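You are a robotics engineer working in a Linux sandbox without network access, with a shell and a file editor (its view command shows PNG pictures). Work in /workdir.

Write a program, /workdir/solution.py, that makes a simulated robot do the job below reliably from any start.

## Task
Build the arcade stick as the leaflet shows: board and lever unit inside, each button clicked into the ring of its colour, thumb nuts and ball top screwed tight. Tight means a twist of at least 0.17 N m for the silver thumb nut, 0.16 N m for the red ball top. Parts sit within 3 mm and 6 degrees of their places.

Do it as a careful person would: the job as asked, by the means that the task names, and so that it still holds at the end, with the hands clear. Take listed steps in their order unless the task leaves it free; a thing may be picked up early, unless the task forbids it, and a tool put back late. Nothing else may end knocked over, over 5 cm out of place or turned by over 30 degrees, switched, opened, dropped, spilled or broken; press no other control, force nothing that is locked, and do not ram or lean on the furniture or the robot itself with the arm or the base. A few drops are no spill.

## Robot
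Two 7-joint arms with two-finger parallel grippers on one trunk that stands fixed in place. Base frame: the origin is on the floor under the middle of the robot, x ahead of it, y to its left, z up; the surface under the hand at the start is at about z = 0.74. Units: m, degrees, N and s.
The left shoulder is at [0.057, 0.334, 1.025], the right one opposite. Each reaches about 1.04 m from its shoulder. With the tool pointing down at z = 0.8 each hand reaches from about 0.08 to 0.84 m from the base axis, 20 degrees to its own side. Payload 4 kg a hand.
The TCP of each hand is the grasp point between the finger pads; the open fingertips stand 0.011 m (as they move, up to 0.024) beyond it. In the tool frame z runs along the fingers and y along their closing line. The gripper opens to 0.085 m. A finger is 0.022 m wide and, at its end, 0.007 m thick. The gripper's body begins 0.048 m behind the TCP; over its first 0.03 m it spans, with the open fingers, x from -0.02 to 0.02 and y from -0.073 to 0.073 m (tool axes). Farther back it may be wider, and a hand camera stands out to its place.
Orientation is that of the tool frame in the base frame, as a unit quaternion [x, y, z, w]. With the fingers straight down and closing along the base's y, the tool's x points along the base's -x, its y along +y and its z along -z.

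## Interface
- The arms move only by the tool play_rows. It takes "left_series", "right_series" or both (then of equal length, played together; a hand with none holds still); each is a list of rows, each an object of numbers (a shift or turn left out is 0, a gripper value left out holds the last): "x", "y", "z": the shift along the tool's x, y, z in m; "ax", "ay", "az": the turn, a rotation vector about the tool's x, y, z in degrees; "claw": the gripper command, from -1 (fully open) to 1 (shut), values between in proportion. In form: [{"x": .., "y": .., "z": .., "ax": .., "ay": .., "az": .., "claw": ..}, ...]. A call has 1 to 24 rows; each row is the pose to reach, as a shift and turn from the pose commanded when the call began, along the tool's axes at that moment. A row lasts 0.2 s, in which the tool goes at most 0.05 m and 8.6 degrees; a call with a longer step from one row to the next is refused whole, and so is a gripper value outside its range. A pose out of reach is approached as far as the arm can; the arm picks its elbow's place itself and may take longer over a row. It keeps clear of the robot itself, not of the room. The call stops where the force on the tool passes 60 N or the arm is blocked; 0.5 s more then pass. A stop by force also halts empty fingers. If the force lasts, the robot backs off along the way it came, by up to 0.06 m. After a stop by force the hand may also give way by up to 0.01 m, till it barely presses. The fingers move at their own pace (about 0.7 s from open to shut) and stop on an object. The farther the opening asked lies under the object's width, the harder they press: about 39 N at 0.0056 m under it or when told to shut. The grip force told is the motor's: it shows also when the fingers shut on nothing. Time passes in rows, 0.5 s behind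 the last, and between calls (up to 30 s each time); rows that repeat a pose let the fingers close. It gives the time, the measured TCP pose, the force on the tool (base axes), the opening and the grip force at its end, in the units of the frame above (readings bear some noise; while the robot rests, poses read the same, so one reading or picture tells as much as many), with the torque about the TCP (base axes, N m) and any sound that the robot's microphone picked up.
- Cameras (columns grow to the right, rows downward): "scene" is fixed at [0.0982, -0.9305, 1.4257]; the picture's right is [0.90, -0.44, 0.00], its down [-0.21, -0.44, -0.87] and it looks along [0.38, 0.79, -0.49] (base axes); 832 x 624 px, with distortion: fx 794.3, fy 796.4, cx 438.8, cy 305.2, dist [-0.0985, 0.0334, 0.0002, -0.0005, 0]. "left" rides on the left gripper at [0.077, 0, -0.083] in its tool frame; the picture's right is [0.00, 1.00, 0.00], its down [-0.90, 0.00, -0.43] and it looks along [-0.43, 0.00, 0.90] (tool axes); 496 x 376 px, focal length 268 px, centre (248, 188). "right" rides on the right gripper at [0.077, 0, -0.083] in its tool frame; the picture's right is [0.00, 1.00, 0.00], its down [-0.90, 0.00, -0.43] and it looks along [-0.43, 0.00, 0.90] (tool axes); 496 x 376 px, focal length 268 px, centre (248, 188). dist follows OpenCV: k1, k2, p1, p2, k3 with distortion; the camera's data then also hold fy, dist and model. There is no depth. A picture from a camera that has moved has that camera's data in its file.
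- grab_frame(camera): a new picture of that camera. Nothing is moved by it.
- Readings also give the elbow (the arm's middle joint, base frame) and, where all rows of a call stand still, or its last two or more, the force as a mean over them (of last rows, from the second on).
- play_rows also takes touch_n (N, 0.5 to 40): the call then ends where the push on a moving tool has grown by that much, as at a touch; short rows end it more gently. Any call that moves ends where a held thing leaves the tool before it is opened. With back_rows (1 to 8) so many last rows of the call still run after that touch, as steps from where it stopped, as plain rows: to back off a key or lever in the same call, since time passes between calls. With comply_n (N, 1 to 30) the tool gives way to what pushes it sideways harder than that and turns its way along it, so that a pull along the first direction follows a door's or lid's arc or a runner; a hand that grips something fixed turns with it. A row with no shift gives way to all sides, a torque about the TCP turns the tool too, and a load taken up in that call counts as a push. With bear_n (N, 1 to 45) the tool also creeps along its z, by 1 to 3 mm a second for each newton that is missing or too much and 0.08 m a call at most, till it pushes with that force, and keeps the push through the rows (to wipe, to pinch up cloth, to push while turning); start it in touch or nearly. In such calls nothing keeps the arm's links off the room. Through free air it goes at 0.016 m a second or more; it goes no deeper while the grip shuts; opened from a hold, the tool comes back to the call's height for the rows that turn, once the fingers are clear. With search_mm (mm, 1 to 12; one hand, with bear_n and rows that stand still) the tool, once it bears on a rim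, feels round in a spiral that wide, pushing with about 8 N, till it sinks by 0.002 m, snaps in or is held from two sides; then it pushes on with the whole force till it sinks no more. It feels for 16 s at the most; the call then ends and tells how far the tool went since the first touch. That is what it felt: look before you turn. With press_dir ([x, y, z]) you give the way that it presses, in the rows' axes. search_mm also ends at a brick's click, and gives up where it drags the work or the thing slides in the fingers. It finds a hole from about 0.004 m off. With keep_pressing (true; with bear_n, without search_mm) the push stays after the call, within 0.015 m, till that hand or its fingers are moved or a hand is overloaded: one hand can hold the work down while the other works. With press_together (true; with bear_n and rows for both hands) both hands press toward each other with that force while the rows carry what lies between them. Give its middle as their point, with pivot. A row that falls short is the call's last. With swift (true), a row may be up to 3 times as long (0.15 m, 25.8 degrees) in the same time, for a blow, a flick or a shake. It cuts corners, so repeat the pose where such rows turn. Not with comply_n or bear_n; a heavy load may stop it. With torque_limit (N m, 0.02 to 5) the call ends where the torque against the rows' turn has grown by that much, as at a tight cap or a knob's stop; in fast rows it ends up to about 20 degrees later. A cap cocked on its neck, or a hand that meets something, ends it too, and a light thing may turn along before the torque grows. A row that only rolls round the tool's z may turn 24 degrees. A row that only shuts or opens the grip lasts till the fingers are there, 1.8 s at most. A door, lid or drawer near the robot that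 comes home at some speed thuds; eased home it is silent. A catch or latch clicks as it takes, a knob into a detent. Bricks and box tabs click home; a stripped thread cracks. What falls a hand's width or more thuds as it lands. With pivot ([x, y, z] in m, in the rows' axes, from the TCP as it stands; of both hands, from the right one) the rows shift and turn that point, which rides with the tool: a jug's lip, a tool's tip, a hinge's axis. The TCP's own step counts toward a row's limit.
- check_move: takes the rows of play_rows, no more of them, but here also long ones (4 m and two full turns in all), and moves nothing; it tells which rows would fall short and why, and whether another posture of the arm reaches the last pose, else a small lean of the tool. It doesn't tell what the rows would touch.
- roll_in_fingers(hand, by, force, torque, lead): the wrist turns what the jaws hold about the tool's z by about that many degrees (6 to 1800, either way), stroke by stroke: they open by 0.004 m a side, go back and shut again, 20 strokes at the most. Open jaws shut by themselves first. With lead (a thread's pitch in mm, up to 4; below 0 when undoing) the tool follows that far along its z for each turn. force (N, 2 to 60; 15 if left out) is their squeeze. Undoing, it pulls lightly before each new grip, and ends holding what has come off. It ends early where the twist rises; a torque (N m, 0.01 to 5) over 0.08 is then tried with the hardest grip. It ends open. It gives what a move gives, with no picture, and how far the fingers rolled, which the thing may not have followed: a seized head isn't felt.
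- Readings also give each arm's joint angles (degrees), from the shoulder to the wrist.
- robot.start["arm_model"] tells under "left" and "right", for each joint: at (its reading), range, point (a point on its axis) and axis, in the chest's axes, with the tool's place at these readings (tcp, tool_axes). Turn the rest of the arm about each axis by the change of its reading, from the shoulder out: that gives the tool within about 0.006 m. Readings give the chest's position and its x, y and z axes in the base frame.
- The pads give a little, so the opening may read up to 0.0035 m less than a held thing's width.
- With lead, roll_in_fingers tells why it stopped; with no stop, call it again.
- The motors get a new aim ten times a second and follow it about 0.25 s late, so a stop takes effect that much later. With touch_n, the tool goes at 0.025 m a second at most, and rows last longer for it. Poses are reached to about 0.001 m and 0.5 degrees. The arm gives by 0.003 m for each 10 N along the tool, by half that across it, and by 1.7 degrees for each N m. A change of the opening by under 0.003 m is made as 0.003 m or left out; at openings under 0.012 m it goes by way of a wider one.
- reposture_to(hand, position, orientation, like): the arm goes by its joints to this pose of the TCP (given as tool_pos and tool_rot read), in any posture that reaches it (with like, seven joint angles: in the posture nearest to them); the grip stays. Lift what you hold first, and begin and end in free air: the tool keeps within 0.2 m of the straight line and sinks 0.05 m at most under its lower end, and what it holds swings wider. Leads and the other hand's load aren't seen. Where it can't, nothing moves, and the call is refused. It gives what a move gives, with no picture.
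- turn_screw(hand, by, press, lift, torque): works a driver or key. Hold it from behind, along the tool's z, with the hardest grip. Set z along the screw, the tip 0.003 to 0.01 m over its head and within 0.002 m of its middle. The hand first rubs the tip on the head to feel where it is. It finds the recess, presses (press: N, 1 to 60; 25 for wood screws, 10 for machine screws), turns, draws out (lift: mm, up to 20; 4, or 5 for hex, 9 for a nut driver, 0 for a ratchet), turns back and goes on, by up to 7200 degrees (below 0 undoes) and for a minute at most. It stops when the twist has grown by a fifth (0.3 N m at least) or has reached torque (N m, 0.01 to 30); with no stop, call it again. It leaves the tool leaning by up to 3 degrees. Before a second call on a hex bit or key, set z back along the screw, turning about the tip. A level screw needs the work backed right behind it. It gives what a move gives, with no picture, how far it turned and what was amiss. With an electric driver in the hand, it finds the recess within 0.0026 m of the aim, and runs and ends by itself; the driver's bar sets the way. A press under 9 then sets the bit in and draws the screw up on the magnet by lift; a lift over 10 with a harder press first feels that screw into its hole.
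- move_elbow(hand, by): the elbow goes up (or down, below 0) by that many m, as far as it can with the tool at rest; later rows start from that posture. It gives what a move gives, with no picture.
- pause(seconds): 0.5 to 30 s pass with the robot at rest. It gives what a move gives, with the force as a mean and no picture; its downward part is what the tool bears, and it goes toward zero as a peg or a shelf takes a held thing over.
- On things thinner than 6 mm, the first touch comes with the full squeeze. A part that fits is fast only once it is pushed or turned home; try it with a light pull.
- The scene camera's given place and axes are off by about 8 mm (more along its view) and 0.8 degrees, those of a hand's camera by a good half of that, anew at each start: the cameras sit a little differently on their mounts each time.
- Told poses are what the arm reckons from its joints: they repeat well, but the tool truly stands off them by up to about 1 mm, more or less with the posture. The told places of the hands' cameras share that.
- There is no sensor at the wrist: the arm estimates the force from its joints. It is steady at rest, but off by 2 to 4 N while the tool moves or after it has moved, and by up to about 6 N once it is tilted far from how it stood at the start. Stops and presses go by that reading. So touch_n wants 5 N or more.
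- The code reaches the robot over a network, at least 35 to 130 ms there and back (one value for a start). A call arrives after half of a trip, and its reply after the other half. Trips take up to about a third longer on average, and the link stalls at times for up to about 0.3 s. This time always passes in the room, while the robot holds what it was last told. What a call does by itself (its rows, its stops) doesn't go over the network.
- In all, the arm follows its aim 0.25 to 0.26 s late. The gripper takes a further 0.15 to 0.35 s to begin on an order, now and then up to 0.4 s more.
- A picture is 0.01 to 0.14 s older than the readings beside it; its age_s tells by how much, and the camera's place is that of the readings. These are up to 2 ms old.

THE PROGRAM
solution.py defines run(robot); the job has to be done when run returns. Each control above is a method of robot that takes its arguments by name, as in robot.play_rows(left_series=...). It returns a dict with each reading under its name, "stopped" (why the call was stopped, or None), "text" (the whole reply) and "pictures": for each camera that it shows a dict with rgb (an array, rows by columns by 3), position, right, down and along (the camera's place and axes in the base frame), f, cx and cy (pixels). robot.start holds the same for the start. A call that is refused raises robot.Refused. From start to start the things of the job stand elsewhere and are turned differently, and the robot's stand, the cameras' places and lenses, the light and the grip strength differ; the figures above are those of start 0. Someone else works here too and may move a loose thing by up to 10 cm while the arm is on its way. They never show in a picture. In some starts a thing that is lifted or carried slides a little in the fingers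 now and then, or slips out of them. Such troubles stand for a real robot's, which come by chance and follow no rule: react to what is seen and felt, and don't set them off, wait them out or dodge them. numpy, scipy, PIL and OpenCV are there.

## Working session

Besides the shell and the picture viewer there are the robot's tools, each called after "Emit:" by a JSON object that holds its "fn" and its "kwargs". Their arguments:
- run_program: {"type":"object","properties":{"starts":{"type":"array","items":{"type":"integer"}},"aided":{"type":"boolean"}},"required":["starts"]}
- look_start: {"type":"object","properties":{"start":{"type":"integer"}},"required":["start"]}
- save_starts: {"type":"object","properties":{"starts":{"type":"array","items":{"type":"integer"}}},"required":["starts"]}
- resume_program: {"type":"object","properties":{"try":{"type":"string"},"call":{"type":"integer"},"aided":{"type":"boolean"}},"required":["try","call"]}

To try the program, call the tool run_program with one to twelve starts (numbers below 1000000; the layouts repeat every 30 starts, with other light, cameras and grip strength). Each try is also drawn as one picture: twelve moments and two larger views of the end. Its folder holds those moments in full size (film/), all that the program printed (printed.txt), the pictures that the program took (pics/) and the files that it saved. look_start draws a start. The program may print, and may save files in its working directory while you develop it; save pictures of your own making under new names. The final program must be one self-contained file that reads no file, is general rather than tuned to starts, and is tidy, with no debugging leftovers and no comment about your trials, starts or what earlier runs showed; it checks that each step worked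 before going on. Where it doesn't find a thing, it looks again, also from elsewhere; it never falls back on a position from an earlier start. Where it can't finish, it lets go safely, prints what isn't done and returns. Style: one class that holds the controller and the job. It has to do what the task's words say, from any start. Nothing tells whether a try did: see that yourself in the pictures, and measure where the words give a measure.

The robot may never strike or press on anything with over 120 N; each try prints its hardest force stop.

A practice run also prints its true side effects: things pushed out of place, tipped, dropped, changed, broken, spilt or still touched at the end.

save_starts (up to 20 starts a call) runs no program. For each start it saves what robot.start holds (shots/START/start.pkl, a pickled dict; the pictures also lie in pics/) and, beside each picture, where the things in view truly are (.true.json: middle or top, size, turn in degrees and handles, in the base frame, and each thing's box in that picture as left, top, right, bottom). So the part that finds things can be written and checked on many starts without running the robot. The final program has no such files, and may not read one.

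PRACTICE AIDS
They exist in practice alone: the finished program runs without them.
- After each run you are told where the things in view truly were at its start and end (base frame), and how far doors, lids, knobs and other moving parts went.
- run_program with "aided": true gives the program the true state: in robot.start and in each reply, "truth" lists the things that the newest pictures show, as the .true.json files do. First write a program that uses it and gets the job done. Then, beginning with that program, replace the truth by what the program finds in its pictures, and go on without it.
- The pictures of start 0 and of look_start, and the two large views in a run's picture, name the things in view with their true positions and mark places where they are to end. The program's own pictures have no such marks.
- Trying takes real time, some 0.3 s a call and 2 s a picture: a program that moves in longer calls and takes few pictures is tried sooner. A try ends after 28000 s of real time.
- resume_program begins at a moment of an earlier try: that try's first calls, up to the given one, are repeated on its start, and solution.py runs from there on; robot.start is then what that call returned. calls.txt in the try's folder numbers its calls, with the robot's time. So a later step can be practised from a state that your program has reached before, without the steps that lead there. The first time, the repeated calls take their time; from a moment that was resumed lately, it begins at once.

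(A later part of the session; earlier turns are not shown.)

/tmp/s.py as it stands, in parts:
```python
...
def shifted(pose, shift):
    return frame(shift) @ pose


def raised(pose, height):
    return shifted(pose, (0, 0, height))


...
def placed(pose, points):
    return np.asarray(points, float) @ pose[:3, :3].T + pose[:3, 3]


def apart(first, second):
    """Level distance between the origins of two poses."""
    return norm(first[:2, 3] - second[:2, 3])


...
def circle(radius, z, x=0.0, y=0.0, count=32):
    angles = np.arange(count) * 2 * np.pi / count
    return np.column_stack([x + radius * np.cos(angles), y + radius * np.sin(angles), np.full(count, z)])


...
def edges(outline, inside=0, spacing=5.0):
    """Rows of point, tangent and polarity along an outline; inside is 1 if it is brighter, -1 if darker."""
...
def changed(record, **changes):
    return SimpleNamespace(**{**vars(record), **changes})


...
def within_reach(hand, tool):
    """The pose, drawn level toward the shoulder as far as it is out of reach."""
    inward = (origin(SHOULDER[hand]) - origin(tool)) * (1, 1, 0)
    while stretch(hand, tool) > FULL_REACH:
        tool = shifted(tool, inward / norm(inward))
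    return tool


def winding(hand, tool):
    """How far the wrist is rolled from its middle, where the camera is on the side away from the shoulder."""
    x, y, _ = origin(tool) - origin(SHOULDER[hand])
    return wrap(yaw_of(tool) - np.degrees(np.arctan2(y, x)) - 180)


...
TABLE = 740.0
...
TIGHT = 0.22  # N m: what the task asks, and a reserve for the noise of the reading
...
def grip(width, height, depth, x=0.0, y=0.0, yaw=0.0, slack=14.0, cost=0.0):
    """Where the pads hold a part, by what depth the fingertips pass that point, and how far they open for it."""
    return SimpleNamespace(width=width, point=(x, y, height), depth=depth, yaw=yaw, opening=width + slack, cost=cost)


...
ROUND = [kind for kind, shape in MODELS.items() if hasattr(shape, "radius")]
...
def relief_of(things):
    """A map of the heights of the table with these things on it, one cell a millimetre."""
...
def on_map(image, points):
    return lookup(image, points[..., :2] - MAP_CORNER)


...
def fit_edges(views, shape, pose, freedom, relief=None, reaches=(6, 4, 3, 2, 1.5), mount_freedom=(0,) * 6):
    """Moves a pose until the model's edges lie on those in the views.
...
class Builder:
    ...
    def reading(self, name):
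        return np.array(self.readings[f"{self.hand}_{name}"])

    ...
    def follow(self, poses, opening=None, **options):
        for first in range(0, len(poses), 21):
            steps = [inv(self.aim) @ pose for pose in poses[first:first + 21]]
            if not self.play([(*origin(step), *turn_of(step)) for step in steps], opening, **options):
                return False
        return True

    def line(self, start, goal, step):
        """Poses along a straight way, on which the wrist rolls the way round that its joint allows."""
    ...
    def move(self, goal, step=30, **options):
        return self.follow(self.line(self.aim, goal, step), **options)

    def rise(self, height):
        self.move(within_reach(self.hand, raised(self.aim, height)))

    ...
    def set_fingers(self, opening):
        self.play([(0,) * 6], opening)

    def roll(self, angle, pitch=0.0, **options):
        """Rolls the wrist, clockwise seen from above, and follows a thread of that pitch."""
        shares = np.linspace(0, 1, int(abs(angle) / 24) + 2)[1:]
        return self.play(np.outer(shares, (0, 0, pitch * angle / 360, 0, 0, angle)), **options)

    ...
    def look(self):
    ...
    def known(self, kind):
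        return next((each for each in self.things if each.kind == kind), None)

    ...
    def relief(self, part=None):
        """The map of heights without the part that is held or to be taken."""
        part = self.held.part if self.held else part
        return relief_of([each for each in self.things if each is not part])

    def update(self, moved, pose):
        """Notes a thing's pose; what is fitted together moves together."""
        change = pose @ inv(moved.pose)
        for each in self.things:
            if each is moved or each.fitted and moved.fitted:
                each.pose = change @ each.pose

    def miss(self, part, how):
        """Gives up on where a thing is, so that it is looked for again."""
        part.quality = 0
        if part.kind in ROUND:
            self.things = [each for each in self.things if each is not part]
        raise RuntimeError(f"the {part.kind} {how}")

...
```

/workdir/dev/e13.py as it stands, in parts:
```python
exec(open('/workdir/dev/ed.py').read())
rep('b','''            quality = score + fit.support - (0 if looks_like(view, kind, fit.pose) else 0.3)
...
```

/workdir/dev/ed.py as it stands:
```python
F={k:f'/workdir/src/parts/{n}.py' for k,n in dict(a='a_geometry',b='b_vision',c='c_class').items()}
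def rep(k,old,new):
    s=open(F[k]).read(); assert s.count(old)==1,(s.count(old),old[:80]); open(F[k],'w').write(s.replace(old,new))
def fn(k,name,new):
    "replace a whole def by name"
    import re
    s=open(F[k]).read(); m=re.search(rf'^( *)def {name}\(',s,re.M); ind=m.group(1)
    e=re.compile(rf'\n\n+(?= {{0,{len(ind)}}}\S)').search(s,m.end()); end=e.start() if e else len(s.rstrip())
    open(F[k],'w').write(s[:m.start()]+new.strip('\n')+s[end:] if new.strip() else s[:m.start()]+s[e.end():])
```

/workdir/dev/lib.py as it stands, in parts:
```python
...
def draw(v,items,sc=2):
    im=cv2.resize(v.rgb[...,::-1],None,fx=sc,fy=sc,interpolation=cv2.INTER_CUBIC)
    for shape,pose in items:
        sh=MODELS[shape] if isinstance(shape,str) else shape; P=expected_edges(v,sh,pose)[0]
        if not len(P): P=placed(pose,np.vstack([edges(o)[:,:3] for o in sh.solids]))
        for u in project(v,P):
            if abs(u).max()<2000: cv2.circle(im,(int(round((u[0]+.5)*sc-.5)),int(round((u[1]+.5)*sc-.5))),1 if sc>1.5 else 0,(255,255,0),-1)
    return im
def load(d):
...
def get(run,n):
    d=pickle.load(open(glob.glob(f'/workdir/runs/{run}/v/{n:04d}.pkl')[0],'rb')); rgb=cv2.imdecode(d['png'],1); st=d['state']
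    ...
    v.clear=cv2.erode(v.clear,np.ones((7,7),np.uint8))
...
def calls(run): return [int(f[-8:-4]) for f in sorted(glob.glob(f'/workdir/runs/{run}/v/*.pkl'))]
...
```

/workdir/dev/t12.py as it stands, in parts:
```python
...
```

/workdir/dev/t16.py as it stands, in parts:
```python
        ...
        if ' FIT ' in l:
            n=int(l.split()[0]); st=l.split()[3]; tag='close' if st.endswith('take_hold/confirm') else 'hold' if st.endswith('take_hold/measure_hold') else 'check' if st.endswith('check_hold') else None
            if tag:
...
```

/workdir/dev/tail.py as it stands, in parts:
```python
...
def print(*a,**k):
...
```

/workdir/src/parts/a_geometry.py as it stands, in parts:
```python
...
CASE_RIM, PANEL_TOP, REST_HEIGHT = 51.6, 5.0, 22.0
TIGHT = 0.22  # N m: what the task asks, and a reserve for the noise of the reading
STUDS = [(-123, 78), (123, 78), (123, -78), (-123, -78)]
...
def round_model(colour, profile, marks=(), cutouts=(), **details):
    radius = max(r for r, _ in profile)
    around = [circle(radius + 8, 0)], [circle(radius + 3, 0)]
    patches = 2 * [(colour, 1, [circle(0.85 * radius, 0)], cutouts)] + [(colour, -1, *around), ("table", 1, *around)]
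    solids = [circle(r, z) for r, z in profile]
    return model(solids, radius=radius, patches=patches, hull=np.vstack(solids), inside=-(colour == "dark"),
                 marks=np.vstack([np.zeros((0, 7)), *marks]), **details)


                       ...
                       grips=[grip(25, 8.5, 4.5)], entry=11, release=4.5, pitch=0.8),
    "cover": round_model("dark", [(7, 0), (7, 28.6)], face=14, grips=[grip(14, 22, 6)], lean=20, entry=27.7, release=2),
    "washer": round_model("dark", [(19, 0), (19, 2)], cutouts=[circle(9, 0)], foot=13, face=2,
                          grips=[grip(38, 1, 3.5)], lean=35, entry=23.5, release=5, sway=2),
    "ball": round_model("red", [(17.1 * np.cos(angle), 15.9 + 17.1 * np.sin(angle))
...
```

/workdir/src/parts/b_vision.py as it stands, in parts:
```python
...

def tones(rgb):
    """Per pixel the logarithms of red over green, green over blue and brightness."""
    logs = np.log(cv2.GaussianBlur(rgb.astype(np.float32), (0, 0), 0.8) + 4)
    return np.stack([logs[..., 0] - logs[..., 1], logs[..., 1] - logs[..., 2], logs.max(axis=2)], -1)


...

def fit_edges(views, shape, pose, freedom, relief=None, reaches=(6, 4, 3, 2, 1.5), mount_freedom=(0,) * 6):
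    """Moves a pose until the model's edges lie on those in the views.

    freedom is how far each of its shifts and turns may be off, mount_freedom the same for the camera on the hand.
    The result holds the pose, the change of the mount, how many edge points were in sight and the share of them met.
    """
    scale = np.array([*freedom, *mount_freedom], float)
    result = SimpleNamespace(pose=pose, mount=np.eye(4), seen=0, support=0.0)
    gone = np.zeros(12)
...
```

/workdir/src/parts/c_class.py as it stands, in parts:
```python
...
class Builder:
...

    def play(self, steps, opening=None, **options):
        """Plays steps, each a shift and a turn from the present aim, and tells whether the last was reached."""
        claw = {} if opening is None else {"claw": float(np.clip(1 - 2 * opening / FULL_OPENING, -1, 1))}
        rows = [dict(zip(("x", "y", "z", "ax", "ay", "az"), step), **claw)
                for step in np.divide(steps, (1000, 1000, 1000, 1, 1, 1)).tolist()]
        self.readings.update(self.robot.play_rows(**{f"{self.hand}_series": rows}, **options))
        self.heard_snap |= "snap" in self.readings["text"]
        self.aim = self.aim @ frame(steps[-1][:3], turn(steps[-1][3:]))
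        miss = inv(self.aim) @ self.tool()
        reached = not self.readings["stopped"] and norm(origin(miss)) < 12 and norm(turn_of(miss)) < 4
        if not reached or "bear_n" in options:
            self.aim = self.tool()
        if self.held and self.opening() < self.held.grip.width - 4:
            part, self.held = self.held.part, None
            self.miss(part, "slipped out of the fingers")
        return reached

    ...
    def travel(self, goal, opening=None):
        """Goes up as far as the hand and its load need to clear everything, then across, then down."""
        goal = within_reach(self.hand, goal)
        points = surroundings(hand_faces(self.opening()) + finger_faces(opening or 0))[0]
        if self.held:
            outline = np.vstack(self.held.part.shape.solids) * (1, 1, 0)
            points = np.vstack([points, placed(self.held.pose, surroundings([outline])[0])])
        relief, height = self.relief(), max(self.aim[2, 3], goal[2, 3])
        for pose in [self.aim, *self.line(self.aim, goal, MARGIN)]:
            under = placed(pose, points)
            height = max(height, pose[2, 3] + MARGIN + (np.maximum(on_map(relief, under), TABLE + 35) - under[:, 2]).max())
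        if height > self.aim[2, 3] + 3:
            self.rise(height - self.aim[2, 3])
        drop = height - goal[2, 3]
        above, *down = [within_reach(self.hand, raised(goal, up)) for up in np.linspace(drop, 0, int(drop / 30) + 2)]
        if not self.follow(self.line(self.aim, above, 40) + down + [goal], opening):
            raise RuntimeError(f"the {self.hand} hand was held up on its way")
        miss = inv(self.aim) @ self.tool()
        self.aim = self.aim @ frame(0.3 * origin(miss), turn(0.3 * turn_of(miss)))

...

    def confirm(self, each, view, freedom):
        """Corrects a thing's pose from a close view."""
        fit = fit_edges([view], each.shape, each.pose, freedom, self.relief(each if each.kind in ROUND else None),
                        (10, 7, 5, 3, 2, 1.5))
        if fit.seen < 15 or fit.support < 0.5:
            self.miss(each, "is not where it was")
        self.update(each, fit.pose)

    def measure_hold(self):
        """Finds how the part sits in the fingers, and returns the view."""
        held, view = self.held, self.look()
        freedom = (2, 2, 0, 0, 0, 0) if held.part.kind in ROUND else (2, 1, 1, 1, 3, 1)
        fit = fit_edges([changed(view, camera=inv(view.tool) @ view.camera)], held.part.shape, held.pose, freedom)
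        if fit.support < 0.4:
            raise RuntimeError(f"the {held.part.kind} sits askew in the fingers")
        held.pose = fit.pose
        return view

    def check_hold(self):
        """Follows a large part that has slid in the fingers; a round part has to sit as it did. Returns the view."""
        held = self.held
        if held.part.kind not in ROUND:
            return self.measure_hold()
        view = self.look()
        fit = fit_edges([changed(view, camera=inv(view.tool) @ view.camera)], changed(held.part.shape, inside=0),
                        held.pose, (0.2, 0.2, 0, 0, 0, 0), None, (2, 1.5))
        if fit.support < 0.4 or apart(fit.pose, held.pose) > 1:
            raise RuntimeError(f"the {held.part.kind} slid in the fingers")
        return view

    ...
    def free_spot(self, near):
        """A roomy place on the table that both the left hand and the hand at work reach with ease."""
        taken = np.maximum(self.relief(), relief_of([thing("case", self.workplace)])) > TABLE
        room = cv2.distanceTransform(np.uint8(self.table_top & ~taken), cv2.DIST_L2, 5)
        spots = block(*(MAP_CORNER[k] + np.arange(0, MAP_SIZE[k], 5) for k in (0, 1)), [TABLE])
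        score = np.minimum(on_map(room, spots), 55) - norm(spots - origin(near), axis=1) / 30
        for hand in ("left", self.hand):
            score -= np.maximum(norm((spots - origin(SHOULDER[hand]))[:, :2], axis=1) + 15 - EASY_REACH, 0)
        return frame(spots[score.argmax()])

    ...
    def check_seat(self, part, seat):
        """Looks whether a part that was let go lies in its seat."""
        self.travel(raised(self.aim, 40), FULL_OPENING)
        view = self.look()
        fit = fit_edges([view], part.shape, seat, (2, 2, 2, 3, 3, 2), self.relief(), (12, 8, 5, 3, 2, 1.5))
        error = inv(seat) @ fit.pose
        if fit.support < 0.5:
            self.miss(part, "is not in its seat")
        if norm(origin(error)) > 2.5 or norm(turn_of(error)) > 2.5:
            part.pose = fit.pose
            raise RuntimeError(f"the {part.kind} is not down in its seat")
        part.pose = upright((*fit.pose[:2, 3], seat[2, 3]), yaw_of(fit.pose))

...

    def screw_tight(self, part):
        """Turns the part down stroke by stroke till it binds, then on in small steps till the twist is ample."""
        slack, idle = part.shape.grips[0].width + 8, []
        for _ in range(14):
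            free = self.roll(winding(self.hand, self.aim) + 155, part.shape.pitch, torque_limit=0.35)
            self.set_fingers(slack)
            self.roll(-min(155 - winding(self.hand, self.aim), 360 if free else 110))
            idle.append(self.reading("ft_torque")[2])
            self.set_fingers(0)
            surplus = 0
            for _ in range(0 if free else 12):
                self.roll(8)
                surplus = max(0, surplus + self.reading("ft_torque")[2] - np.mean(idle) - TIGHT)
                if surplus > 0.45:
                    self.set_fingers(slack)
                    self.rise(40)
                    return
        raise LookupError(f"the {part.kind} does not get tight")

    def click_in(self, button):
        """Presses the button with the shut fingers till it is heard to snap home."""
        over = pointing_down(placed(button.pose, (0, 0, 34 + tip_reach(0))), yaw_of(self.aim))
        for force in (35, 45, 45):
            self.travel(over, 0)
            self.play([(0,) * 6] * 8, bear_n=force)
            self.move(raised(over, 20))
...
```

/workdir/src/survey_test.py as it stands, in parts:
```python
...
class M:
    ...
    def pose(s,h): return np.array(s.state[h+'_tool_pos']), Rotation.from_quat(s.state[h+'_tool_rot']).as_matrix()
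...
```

```bash
cd /workdir && cat > dev/e14.py <<'EOF'
exec(open('/workdir/dev/ed.py').read())
rep('a','TIGHT = 0.22 ','TIGHT = 0.2 ')
rep('a','''hull=np.vstack(solids), inside=-(colour == "dark"),
                 marks''','''hull=np.vstack(solids),
                 marks''')
rep('a','''[(7, 0), (7, 28.6)], face=14, grips=[grip(14, 22, 6)], lean=20, entry=27.7, release=2),''','''[(7, 0), (7, 28.6)], inside=-1, face=14,
                         grips=[grip(14, 22, 6)], lean=20, entry=27.7, release=2),''')
rep('a','''[(19, 0), (19, 2)], cutouts=[circle(9, 0)], foot=13, face=2,
''','''[(19, 0), (19, 2)], [edges(circle(7.4, 2, count=16))], [circle(9, 0)],
                          foot=13, face=2,''')
rep('a','''face=2,                          grips''','''face=2, grips''')
rep('c','''        if not self.follow(self.line(self.aim, above, 40) + down + [goal], opening):''',
'''        across = [within_reach(self.hand, pose) for pose in self.line(self.aim, above, 38)]
        if not self.follow(across + down + [goal], opening):''')
fn('c','confirm','''
    def confirm(self, each, view, freedom):
        """Corrects a thing's pose from a close view."""
        small = each.kind in ROUND
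        fit = fit_edges([view], each.shape, each.pose, freedom, self.relief(each if small else None),
                        NEAR if small else FAR)
        if fit.seen < 15 or fit.support < (0.4 if small else 0.5):
            self.miss(each, "is not where it was")
        self.update(each, fit.pose)
''')
fn('c','measure_hold','''
    def measure_hold(self):
        """Finds how the part sits in the fingers, and returns the view."""
        held, view = self.held, self.look()
        freedom, reaches = ((2, 2, 0, 0, 0, 0), NEAR) if held.part.kind in ROUND else ((2, 1, 1, 1, 3, 1), MIDDLING)
        fit = fit_edges([changed(view, camera=inv(view.tool) @ view.camera)], held.part.shape, held.pose, freedom,
                        None, reaches)
        if fit.support < 0.4:
            raise RuntimeError(f"the {held.part.kind} sits askew in the fingers")
        held.pose = fit.pose
        return view
''')
fn('c','check_hold','''
    def check_hold(self):
        """Follows a large part that has slid in the fingers; a round part has to sit as it did. Returns the view."""
        held, before = self.held, self.held.pose
        view = self.measure_hold()
        if held.part.kind in ROUND:
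            if apart(held.pose, before) > 1.5:
                raise RuntimeError(f"the {held.part.kind} slid in the fingers")
            held.pose = (held.pose + before) / 2
        return view
''')
rep('b','''

def tones(''','''
NEAR, MIDDLING, FAR = (4, 3, 2, 1.5), (6, 4, 3, 2, 1.5), (11, 8, 5, 3, 2, 1.5)  # pixels searched, round by round


def tones(''')
rep('b','reaches=(6, 4, 3, 2, 1.5)','reaches=MIDDLING')
rep('c','(12, 8, 5, 3, 2, 1.5)','FAR')
rep('c','''        self.measure_hold()

    def let_go''','''        if kind in ROUND and on_map(self.relief(), placed(tool, (44, 0, 0))) > TABLE + 45:
            self.rise(45)
        self.measure_hold()
        if kind != "panel" and not self.known("panel").fitted:
            self.draw_out()

    def draw_out(self):
        """Draws the held part along the table by the shortest way, till nothing overhangs it."""
        part = self.held.part
        outline = placed(part.pose, edges(part.shape.solids[0])[:, :3])
        if on_map(room_in(relief_of([self.known("panel")]) == TABLE), outline).min() < 5:
            room = room_in(self.relief() == TABLE)
            shifts = np.vstack([circle(length, 2) for length in range(5, 80, 5)])
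            shift = max(shifts, key=lambda shift: min(on_map(room, outline + shift).min(), 8))
            self.move(shifted(self.aim, shift), 5, touch_n=8)

    def let_go''')
rep('c','''room = cv2.distanceTransform(np.uint8(self.table_top & ~taken), cv2.DIST_L2, 5)''','room = room_in(self.table_top & ~taken)')
s=open(F['a']).read(); open(F['a'],'w').write(s.rstrip()+'''


def room_in(free):
    """For each cell of a map the distance to the nearest that is not free."""
    return cv2.distanceTransform(np.uint8(free), cv2.DIST_L2, 5)
''')
fn('c','screw_tight','''
    def screw_tight(self, part):
        """Turns the part down stroke by stroke till it binds, then on in small steps till the twist is ample."""
        slack, pitch = part.shape.grips[0].width + 8, part.shape.pitch
        idle, sunk = [], 0.0
        for _ in range(24):
            before = winding(self.hand, self.aim)
            free = self.roll(before + 155, pitch, torque_limit=0.35)
            sunk += (before - winding(self.hand, self.aim)) * pitch / 360
            seated = not free and sunk > LEAST_THREAD
            self.set_fingers(slack)
            idle.append(self.twist())
            self.roll(-min(155 - winding(self.hand, self.aim), 110 if seated else 360))
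            idle.append(self.twist())
            self.set_fingers(0)
            surplus = 0
            for _ in range(12 if seated else 0):
                self.roll(8)
                surplus = max(0, surplus + self.twist() - np.mean(idle) - TIGHT)
                if surplus > 0.45:
                    self.set_fingers(slack)
                    self.rise(40)
                    return
        raise LookupError(f"the {part.kind} does not get tight")
''')
rep('c','''    def play(self''','''    def twist(self):
        return self.reading("ft_torque")[2]

    def play(self''')
rep('a','STUDS = ','LEAST_THREAD = 2.8  # a nut or ball that binds sooner is not down yet\nSTUDS = ')
EOF
python dev/e14.py && python dev/t13.py 024_start122 024_start135 023_start90 | grep -A5 -E "washer"; python dev/t12.py 024_122:598,610 | grep -E "washer"
cat > dev/t20.py <<'EOF'
# seat looks after round steps
exec(open('/workdir/dev/lib.py').read())
import os,re
R=[];ims={}
for run in [os.path.basename(d) for p in sys.argv[1:] for d in sorted(glob.glob(f'/workdir/runs/{p}*'))]:
    for n in calls(run):
        d=pickle.load(open(f'/workdir/runs/{run}/v/{n:04d}.pkl','rb'))
        if d['stack']: continue
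        v=get(run,n); p=next(t for t in v.things if t.kind=='panel'); t=max((t for t in v.things if t.fitted and t.kind in ROUND and apart(t.pose,v.tool)<20),key=lambda t:t.pose[2,3])
        rel=relief_of([e for e in v.things if e is not t and not(t.kind in('cover','ball') and e.kind in('lever','cover'))])
        pf=fit_edges([v],p.shape,p.pose,(2,2,.3,0,0,.5),relief_of(v.things),FAR); seat=pf.pose@inv(p.pose)@t.pose
        f=fit_edges([v],t.shape,seat,(.5,.5,2,0,0,0),rel,MIDDLING); g=fit_edges([v],t.shape,raised(seat,-5),(.5,.5,2,0,0,0),None,MIDDLING)
        R.append((t.kind,f.support,f.seen,f.pose[2,3]-seat[2,3],apart(f.pose,seat),g.support,g.pose[2,3]-seat[2,3]+5,pf.support)); ims.setdefault(t.kind,[]).append((f.support,draw(v,[(t.shape,f.pose)],1.6)[200:370,310:480]))
for k in ims:
    print(k,len(ims[k]),*[f'{nm} {np.percentile([r[i+1] for r in R if r[0]==k],[0,50,100])}' for i,nm in enumerate('sup seen dz dxy wrong-sup wrong-dz panel'.split())])
cv2.imwrite('v/a.png',np.vstack([np.hstack([i for s,i in sorted(ims[k],key=lambda x:x[0])[:7]]) for k in ims]))
EOF
python dev/t20.py 024
```

```text
washer 10 med 0.55 low ['0.39 24135:608', '0.47 24122:576', '0.48 24122:610', '0.53 24122:598']
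ball 5 med 0.52 low ['0.37 24135:638', '0.42 2390:702', '0.52 24122:646', '0.54 2390:718']
1 fp
cover 0.01 023_start90 421 [515. 164.] ['red button']
  washer s0.98 sup0.78 seen 50/50 like True [622.53  68.37 753.  ] [-0.01 -0.01 -0.8 ]
  washer s0.97 sup0.76 seen 50/50 like True [622.93  68.33 753.  ] [ 0.   -0.01 -0.96]
nut 44 sup [0.7  0.9  0.96] seen [84. 84. 84.] dz [-1.11  1.01  2.34] dxy [0.21 0.63 0.96] wrong-sup [0.56 0.83 0.96] wrong-dz [2.64 4.96 6.42] panel [0.7 0.9 1. ]
cover 10 sup [0.48 0.84 0.94] seen [31. 32. 34.] dz [-1.17 -0.83  0.87] dxy [0.07 0.29 0.49] wrong-sup [0.64 0.86 0.94] wrong-dz [0.9  2.51 4.01] panel [0.77 0.87 0.96]
washer 10 sup [0.82 0.93 1.  ] seen [34. 37. 41.] dz [-0.48 -0.06  0.72] dxy [0.14 0.28 0.62] wrong-sup [0.76 0.84 0.9 ] wrong-dz [2.78 3.56 4.7 ] panel [0.75 0.83 0.94]
ball 10 sup [0.52 0.68 0.98] seen [42. 42. 44.] dz [2.41 3.14 4.18] dxy [0.07 0.26 0.72] wrong-sup [0.43 0.55 0.76] wrong-dz [5.25 6.81 7.3 ] panel [0.81 0.89 0.98]
```

View /workdir/v/a.png

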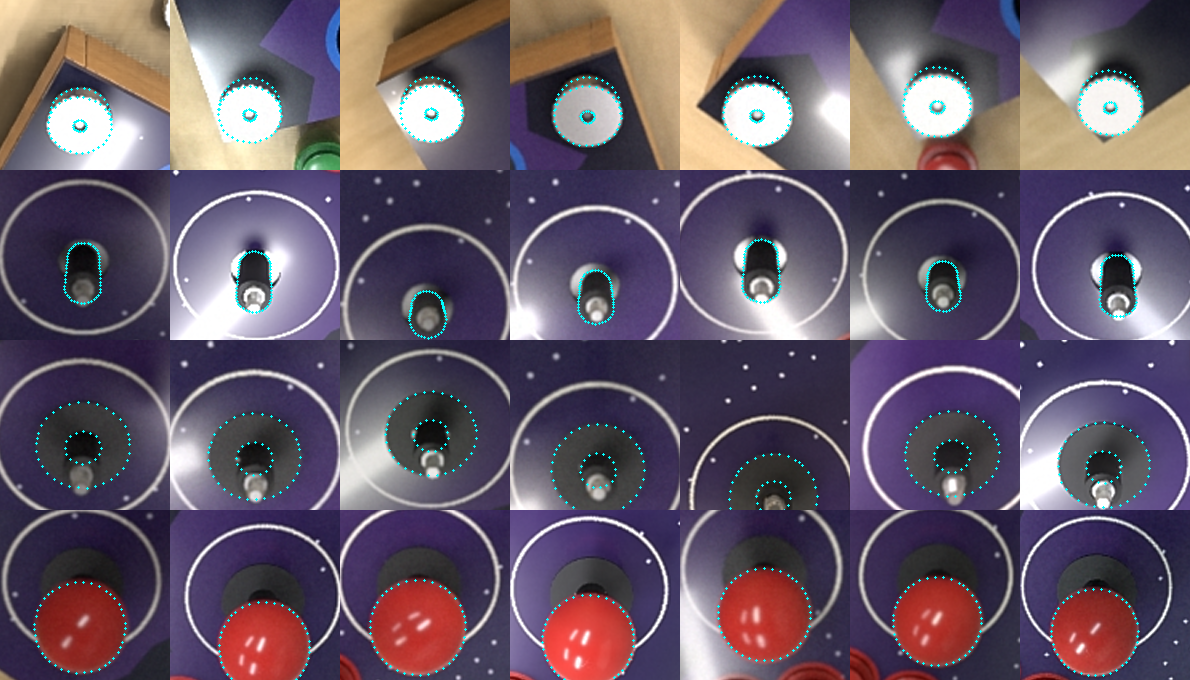

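```bash
cd /workdir && grep -il ball runs/01[78]*/printed.txt runs/02[01]*/log.txt; grep -i "ball" runs/018_start0/printed.txt | tail -5 | cut -c1-300; tail -12 runs/018_start0/printed.txt | cut -c1-250; grep -h screw runs/021_start*/log.txt | grep -o "J[-0-9]* (.*" | tail -30 | tr '\n' ' ' | cut -c1-900; python - <<'EOF'
import json,glob
for f in glob.glob('/workdir/shots/*/pics/*.true.json'):
    d=json.load(open(f)); d=d if isinstance(d,list) else next(x for x in d.values() if isinstance(x,list))
    b=[t for t in d if 'ball' in t['name']]
    if b: print(b); break
EOF
```

```text
runs/021_start0/log.txt
runs/021_start33/log.txt
runs/021_start34/log.txt
runs/021_start44/log.txt
0.2 T 0.11 yaw -109 0.0338 38.3 False stopped in row 2
open T 0.1 yaw -109 0.0432 0.1 False 
0.2 T 0.05 yaw -111 0.0338 39.0 False stopped in row 2
open T 0.12 yaw -111 0.0428 0.1 False 
0.3 T 0.06 yaw -114 0.0335 39.3 False stopped in row 3
open T 0.1 yaw -113 0.0428 0.0 False 
0.3 T 0.14 yaw -116 0.0338 39.0 False stopped in row 3
open T 0.16 yaw -116 0.0428 0.0 False 
0.4 T 0.08 yaw -118 0.0338 38.7 False stopped in row 3
open T 0.09 yaw -118 0.0428 0.1 False 
0.5 T 0.2 yaw -119 0.0338 38.2 False stopped in row 3
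open T 0.19 yaw -119 0.0428 0.0 False 
```

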